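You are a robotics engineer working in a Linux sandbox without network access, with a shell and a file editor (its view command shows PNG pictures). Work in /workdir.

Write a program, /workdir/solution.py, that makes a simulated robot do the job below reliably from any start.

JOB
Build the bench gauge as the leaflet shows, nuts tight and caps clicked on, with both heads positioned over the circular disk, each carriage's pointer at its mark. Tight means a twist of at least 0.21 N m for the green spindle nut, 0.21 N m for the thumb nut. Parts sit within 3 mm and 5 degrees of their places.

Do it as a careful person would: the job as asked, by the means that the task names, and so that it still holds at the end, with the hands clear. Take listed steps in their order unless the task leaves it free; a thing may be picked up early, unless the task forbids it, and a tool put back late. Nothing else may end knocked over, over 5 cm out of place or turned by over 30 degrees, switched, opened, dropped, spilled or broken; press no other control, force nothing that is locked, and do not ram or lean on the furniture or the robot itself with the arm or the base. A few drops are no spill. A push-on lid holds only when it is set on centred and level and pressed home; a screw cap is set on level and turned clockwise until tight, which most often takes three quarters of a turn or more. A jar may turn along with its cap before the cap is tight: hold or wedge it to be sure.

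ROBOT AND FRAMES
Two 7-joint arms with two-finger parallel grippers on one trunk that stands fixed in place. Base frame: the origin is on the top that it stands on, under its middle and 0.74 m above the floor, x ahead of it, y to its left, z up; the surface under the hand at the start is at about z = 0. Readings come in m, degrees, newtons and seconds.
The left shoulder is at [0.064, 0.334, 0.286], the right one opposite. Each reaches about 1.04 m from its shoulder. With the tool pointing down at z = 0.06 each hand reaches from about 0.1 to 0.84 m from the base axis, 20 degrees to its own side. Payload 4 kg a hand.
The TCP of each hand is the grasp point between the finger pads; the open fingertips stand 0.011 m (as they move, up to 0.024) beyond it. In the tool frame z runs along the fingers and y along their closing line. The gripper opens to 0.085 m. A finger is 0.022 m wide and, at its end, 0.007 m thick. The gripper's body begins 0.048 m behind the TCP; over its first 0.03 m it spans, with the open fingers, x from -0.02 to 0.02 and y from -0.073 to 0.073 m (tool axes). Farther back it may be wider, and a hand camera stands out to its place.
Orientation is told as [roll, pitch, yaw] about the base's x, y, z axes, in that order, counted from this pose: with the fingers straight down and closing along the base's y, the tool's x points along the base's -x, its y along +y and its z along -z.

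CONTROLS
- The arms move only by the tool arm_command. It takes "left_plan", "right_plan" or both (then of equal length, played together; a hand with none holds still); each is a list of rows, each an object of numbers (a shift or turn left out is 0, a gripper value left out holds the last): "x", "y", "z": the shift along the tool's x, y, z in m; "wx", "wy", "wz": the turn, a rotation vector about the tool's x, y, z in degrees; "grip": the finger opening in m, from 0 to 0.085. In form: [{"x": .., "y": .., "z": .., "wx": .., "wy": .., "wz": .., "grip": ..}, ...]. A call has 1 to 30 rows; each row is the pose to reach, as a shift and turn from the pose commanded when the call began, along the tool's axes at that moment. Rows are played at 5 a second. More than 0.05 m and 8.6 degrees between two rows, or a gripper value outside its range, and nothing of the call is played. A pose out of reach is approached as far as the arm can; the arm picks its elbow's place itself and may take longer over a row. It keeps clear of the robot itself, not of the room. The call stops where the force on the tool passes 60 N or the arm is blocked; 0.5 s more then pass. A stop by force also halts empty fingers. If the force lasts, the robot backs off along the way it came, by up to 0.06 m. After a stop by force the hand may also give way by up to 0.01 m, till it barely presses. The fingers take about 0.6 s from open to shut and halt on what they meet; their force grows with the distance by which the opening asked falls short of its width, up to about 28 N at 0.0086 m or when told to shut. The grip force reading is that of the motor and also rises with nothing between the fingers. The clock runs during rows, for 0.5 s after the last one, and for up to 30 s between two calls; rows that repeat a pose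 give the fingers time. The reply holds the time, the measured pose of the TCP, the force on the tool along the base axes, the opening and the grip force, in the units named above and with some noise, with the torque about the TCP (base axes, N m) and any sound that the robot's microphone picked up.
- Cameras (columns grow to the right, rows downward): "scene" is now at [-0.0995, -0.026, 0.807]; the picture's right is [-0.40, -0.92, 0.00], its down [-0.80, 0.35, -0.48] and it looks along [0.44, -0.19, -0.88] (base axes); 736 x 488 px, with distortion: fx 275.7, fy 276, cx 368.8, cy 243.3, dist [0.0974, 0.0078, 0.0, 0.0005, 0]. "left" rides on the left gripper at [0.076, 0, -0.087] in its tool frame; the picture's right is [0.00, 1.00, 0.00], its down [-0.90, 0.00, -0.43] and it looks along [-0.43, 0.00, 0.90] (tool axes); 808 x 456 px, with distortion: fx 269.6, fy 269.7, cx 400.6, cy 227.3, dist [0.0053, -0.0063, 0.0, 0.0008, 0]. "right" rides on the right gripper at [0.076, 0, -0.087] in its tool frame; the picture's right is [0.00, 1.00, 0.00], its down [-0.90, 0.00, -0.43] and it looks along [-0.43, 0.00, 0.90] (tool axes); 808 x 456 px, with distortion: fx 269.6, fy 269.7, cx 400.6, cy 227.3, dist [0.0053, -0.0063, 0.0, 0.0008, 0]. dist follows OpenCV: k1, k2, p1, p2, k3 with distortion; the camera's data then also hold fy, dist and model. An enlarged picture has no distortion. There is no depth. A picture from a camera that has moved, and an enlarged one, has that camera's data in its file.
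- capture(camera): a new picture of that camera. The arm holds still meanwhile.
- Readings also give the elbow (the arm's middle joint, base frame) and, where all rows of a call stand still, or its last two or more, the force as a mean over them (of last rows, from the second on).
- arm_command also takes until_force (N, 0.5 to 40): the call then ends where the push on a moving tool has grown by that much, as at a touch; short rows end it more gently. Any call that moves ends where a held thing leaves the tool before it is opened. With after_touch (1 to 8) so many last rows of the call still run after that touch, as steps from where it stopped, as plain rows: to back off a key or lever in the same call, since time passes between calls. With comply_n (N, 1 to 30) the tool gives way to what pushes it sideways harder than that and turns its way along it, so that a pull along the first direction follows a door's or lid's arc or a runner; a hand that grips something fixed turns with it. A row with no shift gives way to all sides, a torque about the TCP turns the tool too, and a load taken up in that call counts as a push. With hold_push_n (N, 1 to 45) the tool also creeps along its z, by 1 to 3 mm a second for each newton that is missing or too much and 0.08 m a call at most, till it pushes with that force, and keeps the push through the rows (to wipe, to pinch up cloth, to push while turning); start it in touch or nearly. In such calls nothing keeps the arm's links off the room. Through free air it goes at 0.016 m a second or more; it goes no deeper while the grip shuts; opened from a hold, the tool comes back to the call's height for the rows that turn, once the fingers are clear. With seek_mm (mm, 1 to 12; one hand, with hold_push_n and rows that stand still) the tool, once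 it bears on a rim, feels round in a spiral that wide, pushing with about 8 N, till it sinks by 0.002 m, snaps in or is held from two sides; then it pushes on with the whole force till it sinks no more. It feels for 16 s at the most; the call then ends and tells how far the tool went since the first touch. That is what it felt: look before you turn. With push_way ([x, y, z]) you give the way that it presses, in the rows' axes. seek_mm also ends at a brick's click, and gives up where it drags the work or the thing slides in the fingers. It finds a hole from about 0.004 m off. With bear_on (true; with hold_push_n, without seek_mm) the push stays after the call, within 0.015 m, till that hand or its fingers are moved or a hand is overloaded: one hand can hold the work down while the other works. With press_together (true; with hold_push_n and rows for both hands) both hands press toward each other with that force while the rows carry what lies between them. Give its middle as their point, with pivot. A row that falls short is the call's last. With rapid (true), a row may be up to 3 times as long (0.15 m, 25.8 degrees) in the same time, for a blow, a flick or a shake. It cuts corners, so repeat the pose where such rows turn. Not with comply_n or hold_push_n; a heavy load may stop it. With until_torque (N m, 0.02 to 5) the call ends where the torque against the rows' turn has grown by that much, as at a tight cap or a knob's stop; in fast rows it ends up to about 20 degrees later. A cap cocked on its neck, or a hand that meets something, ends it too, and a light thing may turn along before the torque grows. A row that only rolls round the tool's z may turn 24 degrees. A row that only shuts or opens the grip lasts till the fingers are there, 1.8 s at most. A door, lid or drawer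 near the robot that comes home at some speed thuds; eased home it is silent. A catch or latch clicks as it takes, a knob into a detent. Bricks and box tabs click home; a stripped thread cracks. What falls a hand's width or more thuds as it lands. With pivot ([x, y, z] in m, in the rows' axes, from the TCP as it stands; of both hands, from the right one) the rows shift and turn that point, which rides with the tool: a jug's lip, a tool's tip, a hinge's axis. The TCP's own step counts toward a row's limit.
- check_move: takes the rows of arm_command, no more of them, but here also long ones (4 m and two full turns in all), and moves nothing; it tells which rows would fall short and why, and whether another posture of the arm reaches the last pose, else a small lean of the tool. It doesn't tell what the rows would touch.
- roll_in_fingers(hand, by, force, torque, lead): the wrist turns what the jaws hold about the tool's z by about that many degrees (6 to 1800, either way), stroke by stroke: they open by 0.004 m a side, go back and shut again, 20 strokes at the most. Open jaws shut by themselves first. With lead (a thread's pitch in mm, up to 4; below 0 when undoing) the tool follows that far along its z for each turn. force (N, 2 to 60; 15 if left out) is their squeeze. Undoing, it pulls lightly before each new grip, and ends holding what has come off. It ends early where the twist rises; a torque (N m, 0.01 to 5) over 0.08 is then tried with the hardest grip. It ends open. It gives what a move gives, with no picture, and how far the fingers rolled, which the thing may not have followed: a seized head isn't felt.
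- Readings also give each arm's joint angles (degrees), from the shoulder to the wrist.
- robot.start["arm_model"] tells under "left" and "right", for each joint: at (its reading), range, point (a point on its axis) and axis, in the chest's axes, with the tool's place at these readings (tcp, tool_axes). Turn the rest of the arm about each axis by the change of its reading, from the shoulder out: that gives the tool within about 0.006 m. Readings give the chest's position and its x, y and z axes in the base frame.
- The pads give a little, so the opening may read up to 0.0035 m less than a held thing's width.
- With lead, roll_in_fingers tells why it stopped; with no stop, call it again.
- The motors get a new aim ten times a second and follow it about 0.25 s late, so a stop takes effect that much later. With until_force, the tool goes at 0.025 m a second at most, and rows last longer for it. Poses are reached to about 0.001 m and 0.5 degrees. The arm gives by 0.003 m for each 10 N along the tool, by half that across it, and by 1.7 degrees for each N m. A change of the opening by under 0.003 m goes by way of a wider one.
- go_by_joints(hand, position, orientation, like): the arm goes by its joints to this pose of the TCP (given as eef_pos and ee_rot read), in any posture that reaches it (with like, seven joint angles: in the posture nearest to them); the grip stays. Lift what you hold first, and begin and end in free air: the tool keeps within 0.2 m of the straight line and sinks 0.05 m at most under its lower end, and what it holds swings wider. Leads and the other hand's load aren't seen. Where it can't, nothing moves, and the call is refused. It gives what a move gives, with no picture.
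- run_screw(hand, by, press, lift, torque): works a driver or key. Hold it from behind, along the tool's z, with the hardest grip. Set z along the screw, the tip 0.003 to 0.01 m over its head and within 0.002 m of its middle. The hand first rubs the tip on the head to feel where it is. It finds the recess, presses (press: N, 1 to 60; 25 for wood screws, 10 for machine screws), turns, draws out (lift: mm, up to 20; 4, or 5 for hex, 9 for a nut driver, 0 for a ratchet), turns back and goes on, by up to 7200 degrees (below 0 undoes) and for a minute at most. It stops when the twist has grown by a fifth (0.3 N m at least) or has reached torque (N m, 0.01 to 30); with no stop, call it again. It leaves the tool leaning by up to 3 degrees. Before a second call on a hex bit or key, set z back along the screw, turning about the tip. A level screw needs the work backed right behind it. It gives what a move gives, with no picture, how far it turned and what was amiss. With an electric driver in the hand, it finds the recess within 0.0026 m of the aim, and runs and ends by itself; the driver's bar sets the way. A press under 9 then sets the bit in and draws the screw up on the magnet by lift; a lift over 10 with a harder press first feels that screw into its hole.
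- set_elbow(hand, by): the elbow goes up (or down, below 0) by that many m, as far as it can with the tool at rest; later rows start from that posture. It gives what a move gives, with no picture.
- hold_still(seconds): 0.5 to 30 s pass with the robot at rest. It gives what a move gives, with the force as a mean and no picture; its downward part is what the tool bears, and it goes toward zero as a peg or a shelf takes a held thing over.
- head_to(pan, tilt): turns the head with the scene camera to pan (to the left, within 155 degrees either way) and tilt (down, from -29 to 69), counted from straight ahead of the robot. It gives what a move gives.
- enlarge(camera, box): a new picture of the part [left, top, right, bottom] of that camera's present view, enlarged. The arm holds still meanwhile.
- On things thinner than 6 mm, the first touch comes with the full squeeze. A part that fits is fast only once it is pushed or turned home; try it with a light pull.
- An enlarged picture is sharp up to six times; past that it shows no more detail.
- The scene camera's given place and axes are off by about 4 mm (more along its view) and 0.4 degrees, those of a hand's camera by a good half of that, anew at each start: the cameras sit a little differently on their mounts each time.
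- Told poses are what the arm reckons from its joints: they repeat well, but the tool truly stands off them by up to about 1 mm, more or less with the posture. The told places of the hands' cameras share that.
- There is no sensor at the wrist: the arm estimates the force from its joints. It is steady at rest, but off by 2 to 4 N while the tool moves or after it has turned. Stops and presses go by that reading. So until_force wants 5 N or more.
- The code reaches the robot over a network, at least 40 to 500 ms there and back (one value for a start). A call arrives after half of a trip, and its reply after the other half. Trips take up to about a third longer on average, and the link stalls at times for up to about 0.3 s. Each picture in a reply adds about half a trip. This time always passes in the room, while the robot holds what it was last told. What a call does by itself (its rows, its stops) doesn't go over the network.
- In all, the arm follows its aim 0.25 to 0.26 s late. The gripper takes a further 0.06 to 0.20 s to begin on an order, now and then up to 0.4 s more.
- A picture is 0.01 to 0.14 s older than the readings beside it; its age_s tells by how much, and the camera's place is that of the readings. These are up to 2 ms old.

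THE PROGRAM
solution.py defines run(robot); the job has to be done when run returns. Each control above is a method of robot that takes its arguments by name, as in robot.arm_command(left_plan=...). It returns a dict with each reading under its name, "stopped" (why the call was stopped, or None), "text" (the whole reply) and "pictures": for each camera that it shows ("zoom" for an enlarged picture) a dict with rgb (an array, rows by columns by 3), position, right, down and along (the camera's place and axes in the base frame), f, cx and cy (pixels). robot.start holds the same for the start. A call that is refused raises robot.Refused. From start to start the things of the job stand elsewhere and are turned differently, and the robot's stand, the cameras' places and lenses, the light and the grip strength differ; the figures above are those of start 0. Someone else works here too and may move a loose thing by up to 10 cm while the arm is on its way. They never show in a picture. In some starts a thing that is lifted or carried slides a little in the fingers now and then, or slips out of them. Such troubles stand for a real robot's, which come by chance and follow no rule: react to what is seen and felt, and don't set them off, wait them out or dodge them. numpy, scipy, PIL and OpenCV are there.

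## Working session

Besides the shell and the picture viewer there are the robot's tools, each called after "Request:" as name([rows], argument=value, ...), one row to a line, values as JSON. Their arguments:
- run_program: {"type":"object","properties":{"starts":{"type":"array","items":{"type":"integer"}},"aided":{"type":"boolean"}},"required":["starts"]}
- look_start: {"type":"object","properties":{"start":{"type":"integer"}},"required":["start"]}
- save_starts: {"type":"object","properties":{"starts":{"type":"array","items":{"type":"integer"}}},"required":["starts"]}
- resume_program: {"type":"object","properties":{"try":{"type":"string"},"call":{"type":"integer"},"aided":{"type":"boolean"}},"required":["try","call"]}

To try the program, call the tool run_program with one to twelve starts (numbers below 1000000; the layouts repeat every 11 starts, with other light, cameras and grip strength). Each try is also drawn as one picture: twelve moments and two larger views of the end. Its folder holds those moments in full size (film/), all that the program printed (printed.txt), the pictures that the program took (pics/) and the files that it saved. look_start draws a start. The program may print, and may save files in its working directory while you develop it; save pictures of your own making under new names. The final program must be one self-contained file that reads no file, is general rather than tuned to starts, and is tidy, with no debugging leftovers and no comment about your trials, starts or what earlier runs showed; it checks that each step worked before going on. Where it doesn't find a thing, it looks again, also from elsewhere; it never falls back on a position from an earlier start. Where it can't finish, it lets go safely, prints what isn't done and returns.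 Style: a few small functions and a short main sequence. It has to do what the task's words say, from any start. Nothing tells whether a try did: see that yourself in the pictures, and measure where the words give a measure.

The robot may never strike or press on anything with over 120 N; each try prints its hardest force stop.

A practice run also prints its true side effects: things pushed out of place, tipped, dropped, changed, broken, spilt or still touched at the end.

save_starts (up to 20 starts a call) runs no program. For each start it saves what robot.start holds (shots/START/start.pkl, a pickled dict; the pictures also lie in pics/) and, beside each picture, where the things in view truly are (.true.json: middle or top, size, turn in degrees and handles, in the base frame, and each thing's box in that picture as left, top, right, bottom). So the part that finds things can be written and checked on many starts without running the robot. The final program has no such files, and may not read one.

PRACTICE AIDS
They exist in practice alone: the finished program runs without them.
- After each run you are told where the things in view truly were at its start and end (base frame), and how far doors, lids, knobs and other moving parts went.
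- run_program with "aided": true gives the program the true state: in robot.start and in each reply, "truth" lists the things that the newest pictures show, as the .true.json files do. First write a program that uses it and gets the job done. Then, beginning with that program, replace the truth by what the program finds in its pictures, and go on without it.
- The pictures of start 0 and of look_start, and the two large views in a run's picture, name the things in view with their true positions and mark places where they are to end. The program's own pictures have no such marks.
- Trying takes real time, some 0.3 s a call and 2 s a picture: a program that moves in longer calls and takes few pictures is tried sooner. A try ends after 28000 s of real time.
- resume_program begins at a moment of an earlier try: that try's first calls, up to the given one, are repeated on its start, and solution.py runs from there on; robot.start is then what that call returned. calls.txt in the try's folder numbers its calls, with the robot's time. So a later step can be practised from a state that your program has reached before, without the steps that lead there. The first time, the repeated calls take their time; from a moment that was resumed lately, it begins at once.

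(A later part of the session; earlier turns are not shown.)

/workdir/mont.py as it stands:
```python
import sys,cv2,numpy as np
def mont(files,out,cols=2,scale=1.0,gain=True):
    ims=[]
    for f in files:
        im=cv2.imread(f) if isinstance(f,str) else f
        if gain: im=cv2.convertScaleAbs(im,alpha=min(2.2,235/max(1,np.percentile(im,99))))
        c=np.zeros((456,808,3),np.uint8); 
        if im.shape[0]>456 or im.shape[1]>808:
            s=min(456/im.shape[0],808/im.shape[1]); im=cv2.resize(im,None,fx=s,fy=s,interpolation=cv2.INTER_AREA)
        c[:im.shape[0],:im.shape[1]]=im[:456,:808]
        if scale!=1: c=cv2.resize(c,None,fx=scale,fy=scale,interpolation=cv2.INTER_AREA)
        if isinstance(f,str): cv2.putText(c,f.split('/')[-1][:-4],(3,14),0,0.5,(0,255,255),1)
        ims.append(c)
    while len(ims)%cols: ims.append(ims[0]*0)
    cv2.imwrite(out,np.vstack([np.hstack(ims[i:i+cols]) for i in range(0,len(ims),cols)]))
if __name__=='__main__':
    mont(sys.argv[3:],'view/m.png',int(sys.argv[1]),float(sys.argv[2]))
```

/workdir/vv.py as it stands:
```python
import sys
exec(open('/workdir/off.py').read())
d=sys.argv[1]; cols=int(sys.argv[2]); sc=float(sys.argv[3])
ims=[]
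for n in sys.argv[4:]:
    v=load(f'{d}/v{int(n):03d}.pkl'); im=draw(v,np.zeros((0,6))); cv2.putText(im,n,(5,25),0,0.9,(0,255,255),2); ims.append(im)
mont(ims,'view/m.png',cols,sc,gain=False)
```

```bash
cd /workdir && cat dev/b_view.py dev/f_find.py; cat plan_test.py pt5.py mc.py ed.py
```

```text
# ---------------------------------------------------------------- pictures

HUES = {"red": (357, 16, 0.40), "yellow": (43, 15, 0.45), "green": (145, 25, 0.5), "blue": (220, 13, 0.36)}


class View:
    """An enlarged picture with its camera, corrected by the mount error and arm bias that were calibrated."""

    def __init__(self, picture, fix=np.zeros(6), bias=np.zeros(3), hand=()):
        self.picture, self.rgb, self.hand = picture, picture["rgb"], list(hand)
        axes = np.array([picture["right"], picture["down"], picture["along"]], float).T
        self.origin = np.array(picture["position"], float) + axes @ fix[:3] - bias
        self.axes = axes @ Rotation.from_rotvec(fix[3:]).as_matrix()
        self.f, self.middle = picture["f"], vec(picture["cx"], picture["cy"])
        self.cache = {}

    def pixel(self, points):
        local = (points - self.origin) @ self.axes
        return local[..., :2] / np.maximum(local[..., 2:], 1e-3) * self.f + self.middle

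    def on_level(self, pixels, z):
        rays = np.insert((pixels - self.middle) / self.f, 2, 1, axis=-1) @ self.axes.T
        return self.origin + rays * (z - self.origin[2]) / np.minimum(rays[..., 2:], -1e-3)

    def shows(self, points, margin=2):
        uv = self.pixel(points)
        return np.all((uv >= margin) & (uv < np.array(self.rgb.shape[1::-1]) - margin), axis=-1)

    def grain(self, point):
        """The size of a pixel at a point."""
        return length(point - self.origin) / self.f

    def sample(self, image, points):
        return map_coordinates(image, self.pixel(points).T[::-1], output=float, order=1)

    def mask(self, colour):
        """Where the picture has a colour; "plain" is none of the strong ones, and not black."""
        if colour not in self.cache:
            soft = cv2.GaussianBlur(self.rgb.astype(np.float32), (0, 0), 0.8)
            hue, saturation, value = cv2.split(cv2.cvtColor(soft, cv2.COLOR_RGB2HSV))
            if colour == "plain":
                mask = (saturation < 0.35) & (value > 0.55 * np.percentile(value, 80))
            elif colour == "dark":
                mask = value < 0.75 * np.percentile(value, 90)
            else:
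                middle, spread, least = HUES[colour]
                mask = (np.abs(wrap(hue - middle)) < spread) & (saturation > least) & (value > 22)
            self.cache[colour] = mask.astype(np.uint8)
        return self.cache[colour]

    def blobs(self, colour):
        """The middle pixel and the area of each patch of a colour, the largest first."""
        _, _, stats, middles = cv2.connectedComponentsWithStats(self.mask(colour))
        return sorted(zip(middles[1:], stats[1:, cv2.CC_STAT_AREA]), key=lambda blob: -blob[1])

    def plan(self, centre, half, step):
        """The picture redrawn as a plan of the level through centre, and that plan's grid of points."""
        ticks = np.arange(-round(half / step), round(half / step) + 1) * step
        grid = centre + np.stack([*np.meshgrid(ticks, ticks), np.zeros((len(ticks),) * 2)], -1)
        source = cv2.GaussianBlur(self.rgb, (0, 0), max(0.4 * step / self.grain(centre), 0.3))
        uv = self.pixel(grid).astype(np.float32)
        return cv2.remap(source, uv, None, cv2.INTER_LINEAR, borderMode=cv2.BORDER_REPLICATE), grid

    def edges(self, blur):
        if blur not in self.cache:
            self.cache[blur] = cv2.split(edge_field(self.rgb, blur))
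        return self.cache[blur]


def edge_field(rgb, blur):
    """Edges as (cos, sin) of twice their normal's angle; near 1 long on any clear edge, whatever its contrast."""
    image = cv2.GaussianBlur(np.log(rgb.astype(np.float32) + 12), (0, 0), blur)
    gx, gy = (cv2.Sobel(image, cv2.CV_32F, *order, scale=blur / 8) for order in ((1, 0), (0, 1)))
    doubled = np.stack([(gx * gx - gy * gy).sum(-1), (2 * gx * gy).sum(-1)], -1)
    power = np.linalg.norm(doubled, axis=-1)
    nearby = cv2.dilate(power, np.ones((2 * round(1.2 * blur) + 1,) * 2, np.uint8))
    return doubled / (nearby + float(np.clip(6 * np.median(power), 1.5e-4, 1e-3)))[..., None]


def circle(radius, z, x=0.0, y=0.0):
    """An outline, given in mm: rows of a point and the direction of the edge there."""
    a = np.linspace(0, 2 * np.pi, int(np.clip(4 * radius, 20, 72)), endpoint=False)
    return np.c_[(x + radius * np.cos(a)) * MM, (y + radius * np.sin(a)) * MM, 0 * a + z * MM,
                 -np.sin(a), np.cos(a), 0 * a]


def line(a, b):
    a, b = np.asarray(a, float), np.asarray(b, float)
    count = int(np.clip(length(b - a) / 1.6, 2, 24))
    return np.c_[np.linspace(a, b, count + 2)[1:-1] * MM, np.tile(unit(b - a), (count, 1))]


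def polygon(corners, z):
    return np.vstack([line((*a, z), (*b, z)) for a, b in zip(corners, [*corners[1:], corners[0]])])


def moved(outline, pose):
    return np.c_[pose.of(outline[:, :3]), outline[:, 3:] @ pose.axes.T]


def agreement(view, outline, blur):
    """How well the picture has edges along an outline that run its way (-1 to 1)."""
    along = view.pixel(outline[:, :3] + 1e-4 * outline[:, 3:]) - view.pixel(outline[:, :3])
    twice = 2 * np.arctan2(along[:, 1], along[:, 0])
    cos, sin = (view.sample(image, outline[:, :3]) for image in view.edges(blur))
    return float(np.mean(-cos * np.cos(twice) - sin * np.sin(twice)))


def search(view, outlines, centre, half, count=1):
    """Slide outlines over the level through centre: the best matches, as (index of the outline, shift)."""
    flats = [[view.on_level(view.pixel(o[:, :3] + k * o[:, 3:]), centre[2]) - centre for k in (0, 1e-4)]
             for o in outlines]
    extent = max(np.abs(points).max() for points, _ in flats)
    step = max(view.grain(centre), extent / 70, half / 250)
    size = int(extent / step) + 2
    image, grid = view.plan(centre, half + size * step, step)
    edges = edge_field(image, 1.0) * view.shows(grid)[..., None].astype(np.float32)
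    scores = []
    for points, ahead in flats:
        twice = 2 * np.arctan2(*(ahead - points).T[1::-1])
        template = np.zeros((2 * size + 1, 2 * size + 1, 2), np.float32)
        np.add.at(template, tuple(np.round(points / step).astype(int).T[1::-1] + size),
                  -np.c_[np.cos(twice), np.sin(twice)] / len(points))
        scores.append(cv2.matchTemplate(edges, template, cv2.TM_CCORR))
    top, which, found = np.max(scores, 0), np.argmax(scores, 0), []
    for _ in range(count):
        row, col = np.unravel_index(top.argmax(), top.shape)
        found.append((which[row, col], grid[row + size, col + size] - centre))
        cv2.circle(top, (int(col), int(row)), max(size // 2, 3), -1.0, -1)
    return found


def refine(views, outlines, pose, moves, pivot, blurs=(2.6, 1.2)):
    """Shift and turn a pose by the given moves (rows of m and degrees) till its outlines lie best on the edges."""
    def changed(x):
        shift, spin = np.split(x @ moves, 2)
        return Pose(pivot + shift, turn(spin, 1)) @ (pose + -pivot)

    def misfit(x, blur):
        now = changed(x)
        return -np.mean([agreement(view, moved(outline, now), blur) for view, outline in zip(views, outlines)])

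    x = np.zeros(len(moves))
    for blur in blurs:
        simplex = x + np.vstack([0 * x, np.eye(len(x))]) * blur / 2
        result = minimize(misfit, x, (blur,), method="Nelder-Mead",
                          options=dict(initial_simplex=simplex, xatol=0.04, fatol=2e-3, maxfev=100 * len(x)))
        x = result.x
    return changed(x), -float(result.fun)


# ---------------------------------------------------------------- finding things in pictures

SURE = 0.40                             # the least score of a thing that is really there
SLIDES = np.array([[MM, 0, 0, 0, 0, 0], [0, MM, 0, 0, 0, 0]])
RISE = np.array([[0, 0, MM, 0, 0, 0]])
SPIN = np.array([[0, 0, 0, 0, 0, 1.5]])


def in_sight(rows, kind, pose, view, room):
    """Those rows of a thing's outline that the view shows, and their share of all that face the camera."""
    points = pose.of(rows[:, :3])
    facing = ~Room(placed(kind.solids, pose)).hides(points, view.origin)
    free = facing & view.shows(points) & ~(room + view.hand).hides(points, view.origin)
    return rows[free], free.sum() / max(facing.sum(), 1)


def outline_in(view, kind, pose, room):
    return in_sight(kind.outline(pose.inverse().of(view.origin)), kind, pose, view, room)


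def paint_in(view, kind, pose, room):
    """Whether a thing has its colour, at each point of its paint that the view shows at more than a glance."""
    points = pose.of(in_sight(kind.paint, kind, pose, view, room)[0][:, :3])
    nearer = points + 5 * MM * unit(view.origin - pose.of(kind.middle))
    return view.sample(view.mask(kind.colour), points[Room(placed(kind.solids, pose)).distance(nearer) > 1 * MM])


def fit(kind, pose, views, room, moves):
    """The thing near a pose that suits the views best, scored by its edges, its colour and how much is seen."""
    for blurs in ((4.0, 2.0), (1.2,)):
        sights = [(view, *outline_in(view, kind, pose, room)) for view in views]
        sights = [sight for sight in sights if sight[2] > 0.2]
        if not sights:
            return Thing(kind, pose, 0.0)
        seeing, outlines, shares = zip(*sights)
        scale = np.mean([view.grain(pose.at) for view in seeing]) / MM
        pose, score = refine(seeing, outlines, pose, moves * scale, pose.of(kind.middle), blurs)
    paint = np.concatenate([paint_in(view, kind, pose, room) for view in seeing])
    coloured = paint.mean() if len(paint) else 0.5
    return Thing(kind, pose, kind.gain * score * min(1, 0.3 + coloured) * min(1, max(shares) / 0.55))


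def right_way_up(thing, views, room):
    """The thing as it is or end for end, whichever puts its foot where the views show the edge that only a foot has."""
    kind = thing.kind
    if kind.sole is None:
        return thing

    def evidence(pose):
        soles = [(view, in_sight(kind.sole, kind, pose, view, room)[0]) for view in views
                 if angle_between(pose.at - view.origin, pose.axes[:, 2]) < 70]
        return sum(max(agreement(view, moved(sole * size, pose), 1.2) for size in (0.85, 0.93, 1, 1.05)) - 0.22
                   for view, sole in soles if len(sole) > 8)

    turned = fit(kind, thing.pose @ Pose(kind.height * UP, turn(Y, 180)), views, room, SLIDES)
    return turned if evidence(turned.pose) > evidence(thing.pose) else thing


def standing(kind):
    """The poses in which a thing may stand on a level surface at the origin."""
    return [Pose(np.zeros(3)).spun(yaw) for yaw in np.arange(0, kind.period or 1, 4)]


def tipped(kind):
    """The poses in which it may lie there."""
    return [Pose(foot * UP, turn(UP, yaw) @ turn(Y, tilt)) for tilt, foot in kind.rests_on
            for yaw in range(0, 1 if tilt == 180 else 360, 10)]


def level_moves(kind, pose):
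    return np.vstack([SLIDES, SPIN]) if kind.period or pose.lying else SLIDES


def best(things):
    return max(things, key=lambda thing: thing.score)


def match(kind, poses, view, room, half, tries=1):
    """The best fit among some poses of a thing, each free to slide by half."""
    outlines = [moved(outline_in(view, kind, pose, room)[0], pose) for pose in poses]
    usable = [k for k, outline in enumerate(outlines) if len(outline) > max(0.5 * max(map(len, outlines)), 15)]
    if not usable:
        return Thing(kind, poses[0], 0.0)
    found = search(view, [outlines[k] for k in usable], poses[usable[0]].of(kind.middle), half, tries)
    starts = [poses[usable[k]] + shift for k, shift in found]
    return best(fit(kind, pose, [view], room, level_moves(kind, pose)) for pose in starts)


def match_at(kind, attitudes, pixel, ground, view, room, tries=1):
    """The best fit of a thing that rests at the height of ground with its middle seen near a pixel."""
    poses = [pose + (view.on_level(pixel, ground + pose.of(kind.middle)[2]) - pose.of(kind.middle)) for pose in attitudes]
    return match(kind, poses, view, room, 6 * MM + 0.5 * min(kind.radius, 0.025), tries)


def grounds(view, pixel, room):
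    """The heights of the level surfaces on which something seen at a pixel may rest."""
    end = view.on_level(pixel, -0.01)
    hit = view.origin + room.reach(view.origin[None], end[None])[0] * (end - view.origin)
    return [0.0, hit[2]] if hit[2] > 5 * MM and room.distance(hit + 3 * MM * UP) > 2 * MM else [0.0]


def on_bench(point):
    return bool(np.all((point[:2] > BENCH[0]) & (point[:2] < BENCH[1])))


def leads(kind, view, centre, half, ground=0.0):
    """Pixels at which a kind of thing may be: patches of its colour, or else places with the edges of its top."""
    if kind.colour in HUES:
        area = np.prod(np.ptp(kind.paint[:, :2], axis=0)) / view.grain(centre) ** 2
        pixels = [pixel for pixel, size in view.blobs(kind.colour) if 0.03 * area < size < 9 * area]
    else:
        rows = kind.outline(UP)
        top = rows[np.abs(rows[:, 2] - kind.middle[2]) < 0.1 * MM]
        poses = [pose + at_height(centre, ground) for pose in standing(kind)]
        middle = poses[0].of(kind.middle)
        pixels = [view.pixel(middle + shift)
                  for _, shift in search(view, [moved(top, pose) for pose in poses], middle, half, kind.count + 2)]
    return [pixel for pixel in pixels if on_bench(view.on_level(pixel, ground + kind.middle[2]))]


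def sightings(kind, view, room, centre, half):
    """All things of a kind that a view seems to show."""
    found = []
    for pixel in leads(kind, view, centre, half):
        for ground in grounds(view, pixel, room):
            found.append(match_at(kind, standing(kind), pixel, ground, view, room))
            if kind.rests_on and found[-1].score < 0.6:
                found.append(match_at(kind, tipped(kind), pixel, ground, view, room))
    return [thing for thing in found if thing.score > SURE + 0.08 * (thing.pose.tilt > 30)]


def overlap(a, b):
    """Whether two sightings claim the same place; a head may hang in the rack."""
    if RACK in (a.kind, b.kind) and {a.kind, b.kind} & set(HEADS):
        return False
    return any(Room(one.solids).distance(other.pose.of(other.kind.skin * 0.8 + 0.2 * other.kind.middle)).min() < -1 * MM
               for one, other in ((a, b), (b, a))) or length(a.middle - b.middle) < 8 * MM
exec(open('off.py').read())
def show(t): return f'{t.kind.name} {np.round(t.pose.at*1000,1)} yaw {bearing(t.pose.axes[:,0]):.1f} tilt {t.pose.tilt:.1f} s {t.score:.2f}'
log=print
NAMES={'brass spacer ring':RING,'small turntable':TURNTABLE,'disk rest':REST,'small circular disk':DISK,'clamp collar':COLLAR,'green spindle nut':GREEN_NUT,'head bracket':BRACKET,'thumb nut':THUMB_NUT,'small sensor head':SENSOR_HEAD,'small arm head':ARM_HEAD,'filter cap':FILTER_CAP,'lamp cap':LAMP_CAP}
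class Rb: start=pickle.load(open('/workdir/shots/0/start.pkl','rb'))
def cellfor(yc):
    c=Cell(Rb); c.gauge=Pose(vec(.3245,yc,0))
    for col,s in SIDES.items(): c.things.append(Thing(CARRIAGES[col],Pose(vec(.2485,yc+s*0.04,0)),1,True))
    return c
def on(g,x,y,z,e): return Site(Pose(g.of(vec(x,y,z)*MM)),e*MM)
def tr(kind,x,y,yaw,yc,site,tilt=0):
    c=cellfor(yc)
    foot=dict(kind.rests_on).get(tilt,0)
    t=Thing(kind,Pose(vec(x,y,foot),turn(UP,yaw)@turn(Y,tilt))); c.things.append(t)
    if kind is REST:
        for k in c.things[:2]: k.pose=k.pose+np.sign(k.pose.at[1]-yc)*0.095*Y
    g=c.gauge; s={'rest':on(g,-48.5,0,60,9),'br':on(g,-41.3,-40,155,20),'nut':on(g,-76,-40,167,10),'head':on(g,0,-40,105,62),'cap':on(g,0,-40,205,10)}[site]
    t0=time.time(); p=next(plans(c,t,[s],kind.straight),None); how='direct'
    if p is None: p=next(plans(c,t,free_sites(c,t,t.pose.at)),None); how='reloc'
    if p is None and kind.rests_on: p=next(plans(c,t,free_sites(c,t,t.pose.at,kind.rests_on[0][0],0.011)),None); how='lay'
    if p is None: print(kind.name,x,y,'NONE',round(time.time()-t0,1)); return
    g=p.grip; e=p.site.pose@p.grasp
    print(kind.name,x,y,how,p.arm.side,'lean',round(180-p.grasp.tilt),'grasp',np.round(p.grasp.at*1000),'yaw',round(bearing(g.axes[:,1])-90),'->',round(bearing(e.axes[:,1])-90),round(p.opening,3),'skew',p.skew.at[1].round(3),round(p.skew.tilt),'gap',round(1000*c.room().distance(g.of(hand_points(round(p.opening,3))[1])).min()),'legs',len(p.approach),len(p.way),round(time.time()-t0,1))
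if __name__=='__main__':
  for a in [(.138,-.385,90,-.22),(.131,-.166,84,-.22),(.131,-.166,264,-.22)]: tr(BRACKET,*a,'br')
  for a in [(.083,-.247,0,-.22),(.152,-.256,0,-.27),(.084,-.404,0,-.27),(.145,-.262,0,-.22),(.096,-.241,0,-.22)]: tr(REST,*a,'rest')
  tr(THUMB_NUT,.146,-.127,0,-.22,'nut');tr(THUMB_NUT,.453,.233,0,-.17,'nut');tr(THUMB_NUT,.152,-.042,0,-.22,'nut')
  tr(SENSOR_HEAD,.247,.256,140,-.22,'head',78.3)
  tr(REST,.4,-.5,30,-.22,'rest',90);tr(REST,.4,-.5,30,-.22,'rest',180);tr(LAMP_CAP,.45,-.3,30,-.22,'cap',90)
__name__='x'
exec(open('plan_test.py').read())
import collections
c=cellfor(-0.22); t=Thing(BRACKET,Pose(vec(0.060,-0.240,0)).spun(-175)); c.things.append(t)
room=c.room(); kind=BRACKET
for size in (0,15,30,45,55):
  for arm in c.arms.values():
    res=[]
    for lean,yaw,spot,(skew,extra) in product({size,-size},(0,180),(*kind.spots,-0.05,0.05),[(Pose(np.zeros(3)),0)]+skews(kind)):
        g=t.pose@grasp_of(t,yaw,lean,2,spot,skew)@skew
        op=min(kind.width+0.007+extra,OPEN)
        gp=gaps(g,op,room).min()
        res.append((round(gp*1000,1),round(arm.chain.stretch(g),3),arm.chain.posture(g) is not None,lean,yaw,spot,round(skew.at[1],3),round(skew.tilt)))
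    print(size,arm.side,sorted(res,key=lambda r:(-r[2],-r[0]))[:3])
import os; os.environ['OMP_NUM_THREADS']='1'; os.environ['OPENBLAS_NUM_THREADS']='1'
exec(open('plan_test.py').read().split("if __name__")[0])
from multiprocessing import get_context
KN={k.name:k for k in (*LOOSE,RACK)}
def layout(s):
    L=open(f'runs/027_start{s}/log.txt').read(); yc=round(float(re.search(r'calib \[([^\]]*)\]',L).group(1).split()[7])/10)/100
    out=[]
    for l in L.split('===== spacer ring')[1].split('\n')[1:20]:
        m=re.match(r'([a-z ]+) \[([^\]]*)\] yaw (\S+) tilt (\S+)',l)
        if m.group(1) in KN: out.append((KN[m.group(1)],np.array(m.group(2).split(),float)*MM,float(m.group(3)),float(m.group(4))))
    return yc,out
LAY={s:layout(s) for s in range(23,34)}
def setup(s,i):
    yc,things=LAY[s]; c=cellfor(yc); kind=things[i][0]; me=None
    for j,(k,p,yaw,tilt) in enumerate(things):
        if k is RACK or LOOSE.index(k)>=LOOSE.index(kind):
            t=Thing(k,Pose(p,turn(UP,yaw)@turn(Y,tilt))); c.things.append(t); me=t if j==i else me
    if LOOSE.index(kind)<=LOOSE.index(GREEN_NUT):
        for k in c.things[:2]: k.pose=k.pose+np.sign(k.pose.at[1]-yc)*0.095*Y
    g=c.gauge
    site={RING:on(g,0,0,40,78),TURNTABLE:on(g,0,0,50,68),REST:on(g,-48.5,0,60,9),DISK:on(g,0,0,78,40),COLLAR:on(g,0,0,98,20),GREEN_NUT:on(g,0,0,108,11),
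      BRACKET:on(g,-41.3,-40,154,21),THUMB_NUT:on(g,-76,-40,166,11),SENSOR_HEAD:on(g,0,40,104,62),ARM_HEAD:on(g,0,-40,104,62),FILTER_CAP:on(g,0,40,194,9),LAMP_CAP:on(g,0,-40,206,9)}[kind]
    return c,me,site
def sample(seed,margin=0.012):
    r=np.random.default_rng(seed); s=int(r.integers(23,34)); idx=[i for i,t in enumerate(LAY[s][1]) if t[0] is not RACK]; i=int(r.choice(idx))
    c,t,site=setup(s,i); p0=t.pose; others=Room(c.room([t]).solids[1:])
    for _ in range(200):
        t.pose=Pose(p0.at+r.uniform(0.05,0.1)*heading(r.uniform(0,360)),turn(UP,r.uniform(-20,20))@p0.axes)
        pts=t.pose.of(t.kind.skin)
        if pts[:,0].max()<0.53 and pts[:,0].min()>-0.1 and others.distance(pts).min()>margin: return s,c,t,site
    return None
def one(seed):
    a=sample(seed)
    if a is None: return None
    s,c,t,site=a; t0=time.time()
    p=next(plans(c,t,[site],t.kind.straight),None); how='direct'
    if p is None: p=next(plans(c,t,free_sites(c,t,t.pose.at)),None); how='reloc'
    if p is None:
        how='NONE'; print(seed,s,t.kind.name,np.round(t.pose.at[:2]*1000),round(bearing(t.pose.axes[:,0])),'yc',c.gauge.at[1],'gap',round(1000*Room(c.room([t]).solids[1:]).distance(t.pose.of(t.kind.skin)).min()),round(time.time()-t0),flush=True)
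    return t.kind.name,how
if __name__=='__main__':
    import collections
    with get_context('fork').Pool(2) as P: R=P.map(one,range(int(sys.argv[1]),int(sys.argv[2])),1)
    print(sorted(collections.Counter(r for r in R if r).items()))
def sub(f,a,b):
    f='/workdir/dev/'+f; s=open(f).read(); assert s.count(a)==1,(f,s.count(a),a); open(f,'w').write(s.replace(a,b))
def swap(f,start,end,new):
    f='/workdir/dev/'+f; s=open(f).read(); assert s.count(start)==1,(f,s.count(start),start); i=s.index(start); j=s.index(end,i+1) if end else len(s); open(f,'w').write(s[:i]+new+s[j:])
```

```bash
cd /workdir && ls runs/029_start35 | head -20; cat runs/029_start35/printed.txt; grep -n "" runs/029_start35/log.txt | sed -n '/disk rests/,$p' | cut -c1-210 | tail -90
```

```text
calls.txt
film
film.png
log.txt
pics
printed.txt
solution.py
v001.pkl
v002.pkl
v003.pkl
v004.pkl
v005.pkl
v006.pkl
v007.pkl
v008.pkl
v009.pkl
v010.pkl
v011.pkl
v012.pkl
v013.pkl
the left arm cannot come down there
the fingers did not get the disk rest
no grasp was found for the disk rest
no grasp was found for the disk rest
no grasp was found for the disk rest
no grasp was found for the disk rest
no grasp was found for the disk rest
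no grasp was found for the disk rest
no grasp was found for the disk rest
no grasp was found for the disk rest
no grasp was found for the disk rest
no grasp was found for the disk rest
no grasp was found for the disk rest
Not done: disk rests and all that follows, because the disk rest could not be fitted.
248:227 r arm_c {'until_force': 10} t 494.0 [  87.6 -409.8   32.6] [-0.1, -45.0, 120.0] F [1.4, 1.2, -0.1] w 0.0304 j3 -3.5 j7 -4.0 ex 0.1829 tz 0.2 
249:228 r arm_c  t 495.2 [  87.7 -409.9   32.7] [-0.1, -45.0, 120.0] F [1.3, 1.6, -0.5] w 0.0 j3 -3.6 j7 -4.0 ex 0.1829 tz 0.25 
250:229 r arm_c  t 496.5 [  87.7 -409.9   32.7] [-0.1, -45.0, 120.0] F [1.3, 1.6, -0.1] w 0.03 j3 -3.6 j7 -4.0 ex 0.1829 tz 0.25 
251:230 r arm_c  t 498.6 [  96.3 -474.7   77.4] [-0.1, -44.8, 120.0] F [1.3, 1.6, -1.7] w 0.03 j3 -3.6 j7 -0.6 ex 0.1541 tz 0.29 
252:## the fingers did not get the disk rest
253:231 r check every row is in reach
254:232 r arm_c  t 500.8 [  96.  -474.5  300.4] [-0.1, -44.8, 120.1] F [0.3, 0.5, -2.2] w 0.03 j3 0.7 j7 6.0 ex 0.0958 tz 0.03 
255:233 r go_by  t 507.0 [ 308.  -241.8  299.5] [0.1, 14.8, 119.9] F [0.1, 1.2, -2.7] w 0.03 j3 -2.0 j7 -101.5 ex 0.035 tz 0.13 
256:234 r check every row is in reach
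257:235 r arm_c  t 508.7 [ 308.3 -241.6  186. ] [0.2, 15.1, 120.3] F [0.2, 2.1, -0.8] w 0.085 j3 -3.2 j7 -110.7 ex 0.0952 tz 0.15 
258:237 r look 42
259:base turntable [ 324.9 -270.1   50. ] yaw -179.7 tilt 0.0 s 0.74 [0.0195 0.3621 0.    ]
260:238 r arm_c  t 511.9 [ 307.9 -241.3  299.6] [0.1, 15.1, 120.2] F [0.1, 0.7, -2.8] w 0.085 j3 -3.5 j7 -101.3 ex 0.0349 tz 0.03 
261:239 r go_by  t 518.6 [ 141.9 -436.   300. ] [0.2, -15.2, 150.0] F [1.6, 0.6, -1.8] w 0.085 j3 2.1 j7 12.5 ex -0.0101 tz 0.24 
262:240 r check every row is in reach
263:241 r arm_c  t 520.0 [ 141.3 -436.2  250.8] [0.2, -15.0, 150.0] F [0.5, 1.1, -2.3] w 0.085 j3 2.7 j7 12.2 ex 0.007 tz 0.23 
264:243 r look 43
265:## no grasp was found for the disk rest
266:244 r arm_c  t 552.7 [ 141.6 -436.6  299.9] [0.2, -14.9, 150.0] F [-1.0, 0.5, -2.0] w 0.085 j3 0.8 j7 13.3 ex -0.0089 tz 0.1 
267:245 r go_by  t 558.2 [ 325.2 -303.6  299.9] [0.0, 15.2, -90.1] F [-0.5, 0.1, -1.4] w 0.085 j3 -4.1 j7 107.0 ex 0.035 tz 0.13 
268:246 r check every row is in reach
269:247 r arm_c  t 559.9 [ 325.1 -304.1  186. ] [0.0, 15.1, -90.1] F [0.2, 2.1, -1.6] w 0.085 j3 -4.2 j7 114.2 ex 0.103 tz 0.13 
270:249 r look 44
271:base turntable [ 324.9 -270.    50. ] yaw -179.3 tilt 0.0 s 0.75 [0.0483 0.0916 0.    ]
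272:## no grasp was found for the disk rest
273:250 r arm_c  t 592.4 [ 325.  -304.1  186. ] [0.0, 15.1, -90.1] F [-0.6, 2.1, -1.2] w 0.085 j3 -4.2 j7 114.2 ex 0.103 tz 0.17 
274:252 r look 45
275:base turntable [ 324.9 -270.    50. ] yaw -179.4 tilt 0.0 s 0.75 [-0.0007  0.0022  0.    ]
276:## no grasp was found for the disk rest
277:253 r arm_c  t 624.9 [ 325.  -304.1  186. ] [0.0, 15.1, -90.1] F [-0.7, 1.8, -0.5] w 0.085 j3 -4.2 j7 114.2 ex 0.103 tz 0.02 
278:255 r look 46
279:base turntable [ 324.9 -270.    50. ] yaw -179.3 tilt 0.0 s 0.74 [ 0.0064 -0.0005  0.    ]
280:## no grasp was found for the disk rest
281:256 r arm_c  t 657.3 [ 324.7 -303.3  185.1] [0.0, 15.1, -90.1] F [0.5, 1.0, -2.6] w 0.085 j3 -4.3 j7 114.1 ex 0.103 tz 0.2 
282:258 r look 47
283:base turntable [ 324.9 -270.1   50. ] yaw -178.3 tilt 0.0 s 0.73 [-0.0113 -0.0354  0.    ]
284:## no grasp was found for the disk rest
285:259 r arm_c  t 689.8 [ 324.8 -303.4  185.1] [0.0, 15.1, -90.1] F [0.1, 1.2, -1.8] w 0.085 j3 -4.3 j7 114.1 ex 0.103 tz 0.08 
286:261 r look 48
287:base turntable [ 324.9 -270.2   50. ] yaw -179.5 tilt 0.0 s 0.74 [-0.0708 -0.0813  0.    ]
288:## no grasp was found for the disk rest
289:262 r arm_c  t 722.6 [ 378.9 -371.8  309.7] [0.1, 14.8, -119.6] F [0.4, 1.6, -3.3] w 0.085 j3 2.0 j7 87.1 ex 0.0588 tz 0.07 
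290:264 r look 49
291:265 r arm_c  t 731.9 [ 400.5 -599.1  320.2] [0.0, -0.1, -150.0] F [0.1, 0.5, -2.5] w 0.085 j3 18.3 j7 73.8 ex 0.1731 tz 0.04 
292:267 r look 50
293:268 r arm_c  t 741.0 [ 169.8 -599.8  320.3] [0.3, 0.1, -179.9] F [-0.1, 0.5, -2.6] w 0.085 j3 30.0 j7 66.2 ex 0.039 tz 0.23 
294:270 r look 51
295:271 r go_by  t 753.3 [ 151.5 -452.   309. ] [0.0, -15.1, 120.0] F [0.2, 0.7, -1.5] w 0.085 j3 1.5 j7 -4.3 ex 0.016 tz 0.16 
296:272 r check every row is in reach
297:273 r arm_c  t 754.8 [ 151.6 -452.   309. ] [-0.1, -15.1, 120.0] F [0.1, 0.9, -1.6] w 0.085 j3 1.5 j7 -4.3 ex 0.016 tz 0.15 
298:275 r look 52
299:276 r go_by  t 771.8 [  79.7 -170.2  319.8] [0.0, -0.2, -59.9] F [1.2, 1.5, -1.7] w 0.085 j3 -1.8 j7 38.8 ex 0.0392 tz 0.02 
300:277 r check every row is in reach
301:278 r arm_c  t 773.3 [  79.8 -170.2  319.7] [0.0, -0.2, -59.9] F [1.5, 1.3, -1.8] w 0.085 j3 -1.8 j7 38.8 ex 0.039 tz 0.08 
302:280 r look 53
303:281 r go_by  t 787.7 [ 293.2 -611.5  380.1] [-0.1, -0.1, 130.1] F [1.6, 1.8, -3.0] w 0.085 j3 1.3 j7 0.9 ex 0.0899 tz 0.04 
304:282 l go_by  t 791.8 [378.4 131.  309.6] [0.0, 14.9, 119.9] F [2.0, 0.9, -8.2] w 0.0242 j3 -20.1 j7 38.5 ex 0.0719 tz -0.07 
305:283 l check every row is in reach
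306:284 l arm_c  t 793.8 [378.8 131.4 309.4] [0.1, 14.9, 120.0] F [1.5, 0.7, -8.1] w 0.085 j3 -20.0 j7 38.6 ex 0.0719 tz -0.03 
307:286 l look 54
308:287 l go_by  t 805.1 [170.1 100.3 319.5] [-0.2, 0.1, 60.0] F [1.3, -0.2, -5.0] w 0.085 j3 -2.1 j7 56.1 ex 0.0399 tz 0.16 
309:288 l check every row is in reach
310:289 l arm_c  t 806.5 [170.1 100.4 319.6] [-0.2, 0.1, 60.1] F [1.1, -0.5, -5.7] w 0.085 j3 -2.1 j7 56.1 ex 0.0399 tz 0.12 
311:291 l look 55
312:292 l go_by  t 819.5 [295.5 610.  380.1] [0.2, -0.1, -130.3] F [1.0, -1.3, -6.8] w 0.085 j3 3.3 j7 1.1 ex 0.0911 tz 0.02 
313:293 r go_by  t 825.5 [ 308.8 -241.1  299.3] [0.4, 15.0, 120.3] F [0.5, 0.2, -1.9] w 0.085 j3 -2.7 j7 -101.2 ex 0.036 tz 0.2 
314:294 r check every row is in reach
315:295 r arm_c  t 827.2 [ 308.2 -241.5  185.8] [-0.2, 14.9, 119.9] F [1.3, 1.4, -3.1] w 0.085 j3 -3.6 j7 -111.0 ex 0.0931 tz 0.16 
316:297 r look 56
317:base turntable [ 324.9 -270.3   50. ] yaw -179.6 tilt 0.0 s 0.73 [-0.0015 -0.1644  0.    ]
318:## no grasp was found for the disk rest
319:298 r arm_c  t 859.7 [ 308.2 -241.5  185.8] [-0.3, 14.9, 119.9] F [1.0, 0.9, -3.5] w 0.085 j3 -3.6 j7 -111.0 ex 0.0931 tz 0.09 
320:300 r look 57
321:base turntable [ 324.9 -270.3   50. ] yaw -179.7 tilt 0.0 s 0.73 [-0.001  -0.0106  0.    ]
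322:## no grasp was found for the disk rest
323:301 r arm_c  t 892.2 [ 308.2 -241.5  185.8] [-0.3, 14.9, 119.9] F [0.6, 1.6, -3.2] w 0.085 j3 -3.6 j7 -111.0 ex 0.0931 tz 0.03 
324:303 r look 58
325:base turntable [ 324.9 -270.3   50. ] yaw -179.6 tilt 0.0 s 0.73 [0.0066 0.0048 0.    ]
326:## no grasp was found for the disk rest
327:304 r arm_c  t 924.6 [ 308.6 -240.6  185.9] [0.2, 15.2, 120.0] F [0.5, 0.6, -3.4] w 0.085 j3 -3.8 j7 -111.3 ex 0.0959 tz -0.02 
328:306 r look 59
329:base turntable [ 324.8 -270.3   50. ] yaw -179.6 tilt 0.0 s 0.73 [-0.0849 -0.012   0.    ]
330:## no grasp was found for the disk rest
331:307 r arm_c  t 957.1 [ 308.2 -241.4  185.9] [0.2, 15.2, 120.0] F [1.4, 0.7, -3.2] w 0.085 j3 -3.7 j7 -111.2 ex 0.095 tz 0.15 
332:309 r look 60
333:base turntable [ 324.8 -269.6   50. ] yaw -178.7 tilt 0.0 s 0.71 [0.0575 0.7737 0.    ]
334:## no grasp was found for the disk rest
335:## Not done: disk rests and all that follows, because the disk rest could not be fitted.
336:310 r arm_c  t 990.1 [ 307.4 -240.9  299.6] [0.1, 15.2, 120.0] F [0.8, -0.2, -3.7] w 0.085 j3 -4.1 j7 -101.8 ex 0.0351 tz 0.06 
337:311 r go_by  t 996.0 [ 293.6 -610.9  380. ] [0.2, -0.1, 129.9] F [1.0, 1.8, -3.7] w 0.085 j3 0.6 j7 0.4 ex 0.0892 tz 0.15 
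```

```bash
cd /workdir && cat runs/029_start44/printed.txt; cut -c1-210 runs/029_start44/log.txt | tail -120 | head -70; cat off.py
```

```text
the right arm stopped: stopped in row 7 (right hand): the held thing left the tool; the commanded pose is now the measured one
the right arm stopped: stopped in row 9 (right hand): the held thing left the tool; the commanded pose is now the measured one
no grasp was found for the arm head
no grasp was found for the arm head
no grasp was found for the arm head
no grasp was found for the arm head
no grasp was found for the arm head
no grasp was found for the arm head
no grasp was found for the arm head
no grasp was found for the arm head
no grasp was found for the arm head
no grasp was found for the arm head
no grasp was found for the arm head
Not done: heads and all that follows, because the arm head could not be fitted.
measured arm head [233.2 144.5  12.5] yaw -89.1 tilt 87.3 s 0.49 was arm head [233.2 144.9  15.7] yaw -81.9 tilt 89.7 s 0.74
## no grasp was found for the arm head
801 r arm_c  t 1882.2 [ 254.3 -194.9  291.5] [0.1, 14.9, 150.2] F [-1.5, 1.5, 1.9] w 0.0851 j3 11.7 j7 -93.2 ex 0.035 tz -0.16 
803 r look 104
base head bracket [ 283.6 -211.4  154. ] yaw 0.0 tilt 0.0 s 0.68 [-0.2515 -0.1884  0.    ]
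804 r arm_c  t 1886.5 [276.5  66.2 193.1] [0.2, -14.9, 149.9] F [-0.7, 0.9, -0.2] w 0.0851 j3 13.2 j7 -66.7 ex 0.161 tz 0.2 
806 r look 105
807 r arm_c  t 1890.6 [276.1  65.7 300.2] [0.0, -14.9, 149.9] F [-0.7, 1.3, 0.7] w 0.0851 j3 13.8 j7 -73.3 ex 0.14 tz 0.18 
808 r go_by  t 1893.4 [192.5  65.4 300.1] [0.0, 15.1, -150.0] F [-1.5, 0.0, 0.9] w 0.0851 j3 0.7 j7 -55.0 ex 0.076 tz 0.09 
809 r check every row is in reach
810 r arm_c  t 1895.6 [192.7  65.1 193.8] [0.0, 15.1, -150.1] F [-0.6, 0.6, 3.3] w 0.0851 j3 0.8 j7 -61.3 ex 0.085 tz 0.08 
812 r look 106
measured arm head [232.7 144.5  12.7] yaw -89.5 tilt 87.5 s 0.46 was arm head [233.2 144.5  12.5] yaw -89.1 tilt 87.3 s 0.74
## no grasp was found for the arm head
813 r arm_c  t 1904.6 [ 254.5 -194.4  291.9] [0.0, 15.0, 149.9] F [-0.5, -0.1, 1.0] w 0.0851 j3 11.4 j7 -93.7 ex 0.035 tz -0.2 
815 r look 107
base head bracket [ 283.7 -211.3  154. ] yaw 0.1 tilt 0.0 s 0.67 [0.0403 0.1318 0.    ]
816 r arm_c  t 1909.1 [275.1  66.9 194. ] [0.1, -14.8, 150.0] F [-2.2, -0.1, 2.8] w 0.0851 j3 13.3 j7 -67.0 ex 0.16 tz 0.01 
818 r look 108
819 r arm_c  t 1913.0 [274.6  65.8 299.8] [-0.1, -14.8, 150.0] F [-1.4, 0.9, 1.3] w 0.0851 j3 13.9 j7 -73.4 ex 0.139 tz -0.08 
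820 r go_by  t 1915.8 [191.9  65.7 300. ] [-0.3, 15.0, -150.1] F [-0.5, -0.6, 2.0] w 0.0851 j3 0.8 j7 -54.8 ex 0.0761 tz -0.1 
821 r check every row is in reach
822 r arm_c  t 1918.0 [192.7  64.9 194. ] [0.3, 15.0, -150.0] F [-0.1, -1.1, 3.6] w 0.0851 j3 0.9 j7 -61.3 ex 0.0839 tz 0.07 
824 r look 109
measured arm head [232.7 144.7  13.5] yaw -90.0 tilt 88.1 s 0.46 was arm head [232.7 144.5  12.7] yaw -89.5 tilt 87.5 s 0.74
## no grasp was found for the arm head
825 r arm_c  t 1926.5 [192.2  65.2 300.5] [0.2, 15.0, -150.0] F [-2.1, -0.7, 0.9] w 0.0851 j3 -0.9 j7 -55.3 ex 0.0771 tz -0.01 
826 r go_by  t 1930.0 [ 347.9 -259.2  309.3] [0.1, 14.9, 150.0] F [-3.9, 0.0, 2.7] w 0.0851 j3 0.5 j7 -61.7 ex 0.0141 tz 0.05 
827 r check every row is in reach
828 r arm_c  t 1932.0 [ 348.  -258.8  309.2] [0.2, 14.9, 150.1] F [-4.5, 0.1, 2.0] w 0.0851 j3 0.4 j7 -61.7 ex 0.0149 tz 0.04 
830 r look 110
831 r arm_c  t 1936.6 [ 399.3 -517.4  309. ] [-0.2, 15.0, 89.8] F [-1.8, 1.8, 2.7] w 0.0851 j3 23.2 j7 -73.8 ex 0.118 tz 0.07 
833 r look 111
834 r go_by  t 1941.6 [ 211.3 -528.1  309.6] [0.1, 14.8, 60.2] F [-1.5, 0.3, 0.9] w 0.0851 j3 1.0 j7 -90.3 ex -0.0008 tz -0.16 
835 r check every row is in reach
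836 r arm_c  t 1943.8 [ 211.2 -528.1  309.6] [0.2, 14.9, 60.2] F [-0.7, 1.1, 0.9] w 0.0851 j3 1.1 j7 -90.3 ex -0.0011 tz -0.19 
838 r look 112
839 r go_by  t 1952.2 [ 110.5 -462.7  308.6] [0.3, -14.8, 89.9] F [-1.0, -0.4, 0.7] w 0.0851 j3 2.6 j7 -13.8 ex 0.0309 tz -0.04 
840 r check every row is in reach
841 r arm_c  t 1954.1 [ 110.2 -462.7  309.3] [-0.1, -15.0, 90.0] F [-1.7, -0.3, -0.5] w 0.0851 j3 3.0 j7 -13.3 ex 0.0309 tz -0.03 
843 r look 113
844 r go_by  t 1965.1 [  79.6 -169.9  319.9] [0.3, -0.1, -120.1] F [-0.2, -0.3, 1.4] w 0.0851 j3 -2.0 j7 -21.4 ex 0.0381 tz 0.09 
845 r check every row is in reach
846 r arm_c  t 1967.1 [  79.7 -169.9  319.9] [0.2, -0.1, -120.1] F [-1.5, 0.0, 1.7] w 0.0851 j3 -2.0 j7 -21.4 ex 0.0381 tz 0.1 
848 r look 114
849 r go_by  t 1982.4 [ 292.5 -611.6  379.6] [0.2, -0.1, 130.2] F [-2.0, 0.1, 2.8] w 0.0851 j3 1.5 j7 0.8 ex 0.0899 tz 0.07 
850 l go_by  t 1986.8 [378.3 131.8 309.1] [-0.1, 14.8, 120.2] F [-0.3, 0.8, 0.5] w 0.0848 j3 -14.0 j7 38.4 ex 0.0711 tz -0.07 
851 l check every row is in reach
852 l arm_c  t 1988.7 [378.6 131.6 309.5] [-0.1, 14.8, 120.2] F [0.2, 0.5, 0.4] w 0.0848 j3 -14.0 j7 38.3 ex 0.0711 tz -0.01 
854 l look 115
855 l go_by  t 1995.5 [170.2 100.3 319.9] [-0.2, -0.2, 30.1] F [-1.0, 0.5, 2.8] w 0.0848 j3 -3.0 j7 86.0 ex 0.04 tz 0.0 
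856 l check every row is in reach
857 l arm_c  t 1997.5 [169.8  99.5 320.3] [0.2, 0.1, 30.2] F [-1.7, 0.6, 2.1] w 0.0848 j3 -2.8 j7 86.3 ex 0.041 tz -0.02 
859 l look 116
860 l go_by  t 2006.8 [294.5 610.2 380.4] [0.2, -0.1, -130.1] F [0.0, -1.3, 1.0] w 0.0848 j3 2.7 j7 0.9 ex 0.0898 tz -0.14 
861 r go_by  t 2012.2 [ 249.7 -211.4  299.1] [0.1, 15.0, -179.9] F [-1.7, -1.5, 2.3] w 0.0851 j3 -0.5 j7 -50.6 ex -0.0339 tz 0.32 
862 r check every row is in reach
863 r arm_c  t 2014.4 [ 249.8 -211.3  292.3] [0.0, 15.0, -179.9] F [-0.1, -0.3, 3.4] w 0.0851 j3 -0.5 j7 -50.9 ex -0.0331 tz 0.26 
865 r look 117
base head bracket [ 283.7 -211.4  154. ] yaw 0.1 tilt 0.0 s 0.70 [ 0.0386 -0.1447  0.    ]
866 r arm_c  t 2018.7 [275.7  65.7 193.7] [0.1, -14.9, 149.9] F [-3.5, -0.1, 0.9] w 0.0851 j3 -4.4 j7 -74.7 ex 0.1921 tz 0.16 
868 r look 118
869 r arm_c  t 2022.7 [275.8  65.4 300.8] [-0.2, -14.8, 150.0] F [-0.3, 1.8, 1.4] w 0.0851 j3 -4.1 j7 -79.1 ex 0.1639 tz 0.05 
870 r go_by  t 2025.3 [191.8  65.5 300. ] [-0.1, 14.9, -149.8] F [-2.6, -0.4, 2.1] w 0.0851 j3 -1.0 j7 -54.9 ex 0.0781 tz -0.13 
871 r check every row is in reach
872 r arm_c  t 2027.6 [192.5  65.7 194.1] [-0.1, 14.9, -150.0] F [-3.0, 1.4, 1.9] w 0.0851 j3 -0.8 j7 -61.4 ex 0.088 tz -0.12 
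874 r look 119
measured arm head [232.7 144.5  12.5] yaw -89.7 tilt 87.7 s 0.52 was arm head [232.7 144.7  13.5] yaw -90.0 tilt 88.1 s 0.74
## no grasp was found for the arm head
875 r arm_c  t 2036.1 [ 253.7 -195.5  291.7] [-0.2, 15.0, 149.8] F [-2.4, 0.8, 2.2] w 0.0851 j3 12.8 j7 -94.5 ex 0.0369 tz -0.03 
import pickle,glob,sys,time,json
src=''.join(open(f).read() for f in sorted(glob.glob('/workdir/dev/[a-k]_*.py')))
exec(src)
np.set_printoptions(precision=4, suppress=True, linewidth=200)
def load(f,fix=None):
    p=pickle.load(open(f,'rb'))
    if isinstance(p,dict): p=(p,None)
    if len(p)==2: return View(p[0],fix if fix is not None else (p[1] if p[1] is not None else np.zeros(6)))
    return View(p[0],p[1] if fix is None else fix,p[2],[Solid(Pose(a,b),h,r) for a,b,h,r in p[3]])
def draw(v,outline,img=None,col=(255,0,255)):
    im=cv2.convertScaleAbs(v.rgb[:,:,::-1].copy(),alpha=min(2.5,235/np.percentile(v.rgb,99))) if img is None else img
    for u in v.pixel(outline[:,:3]):
        if np.abs(u).max()<2000: cv2.circle(im,(int(u[0]*16),int(u[1]*16)),16,col,-1,cv2.LINE_AA,4)
    return im
from mont import mont
```

```bash
cd /workdir && python vv.py runs/029_start35 2 0.9 43 52 && cp view/m.png view/a35.png && python vv.py runs/029_start44 2 0.9 105 106 116 && cp view/m.png view/a44.png; ls runs/029_start44/film runs/029_start35/film
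```

```text
runs/029_start35/film:
00_0s.png
01_24s.png
02_49s.png
03_113s.png
04_154s.png
05_201s.png
06_277s.png
07_351s.png
08_447s.png
09_592s.png
10_772s.png
11_996s.png

runs/029_start44/film:
00_0s.png
01_42s.png
02_153s.png
03_214s.png
04_319s.png
05_503s.png
06_694s.png
07_1063s.png
08_1274s.png
09_1489s.png
10_1837s.png
11_2131s.png
```

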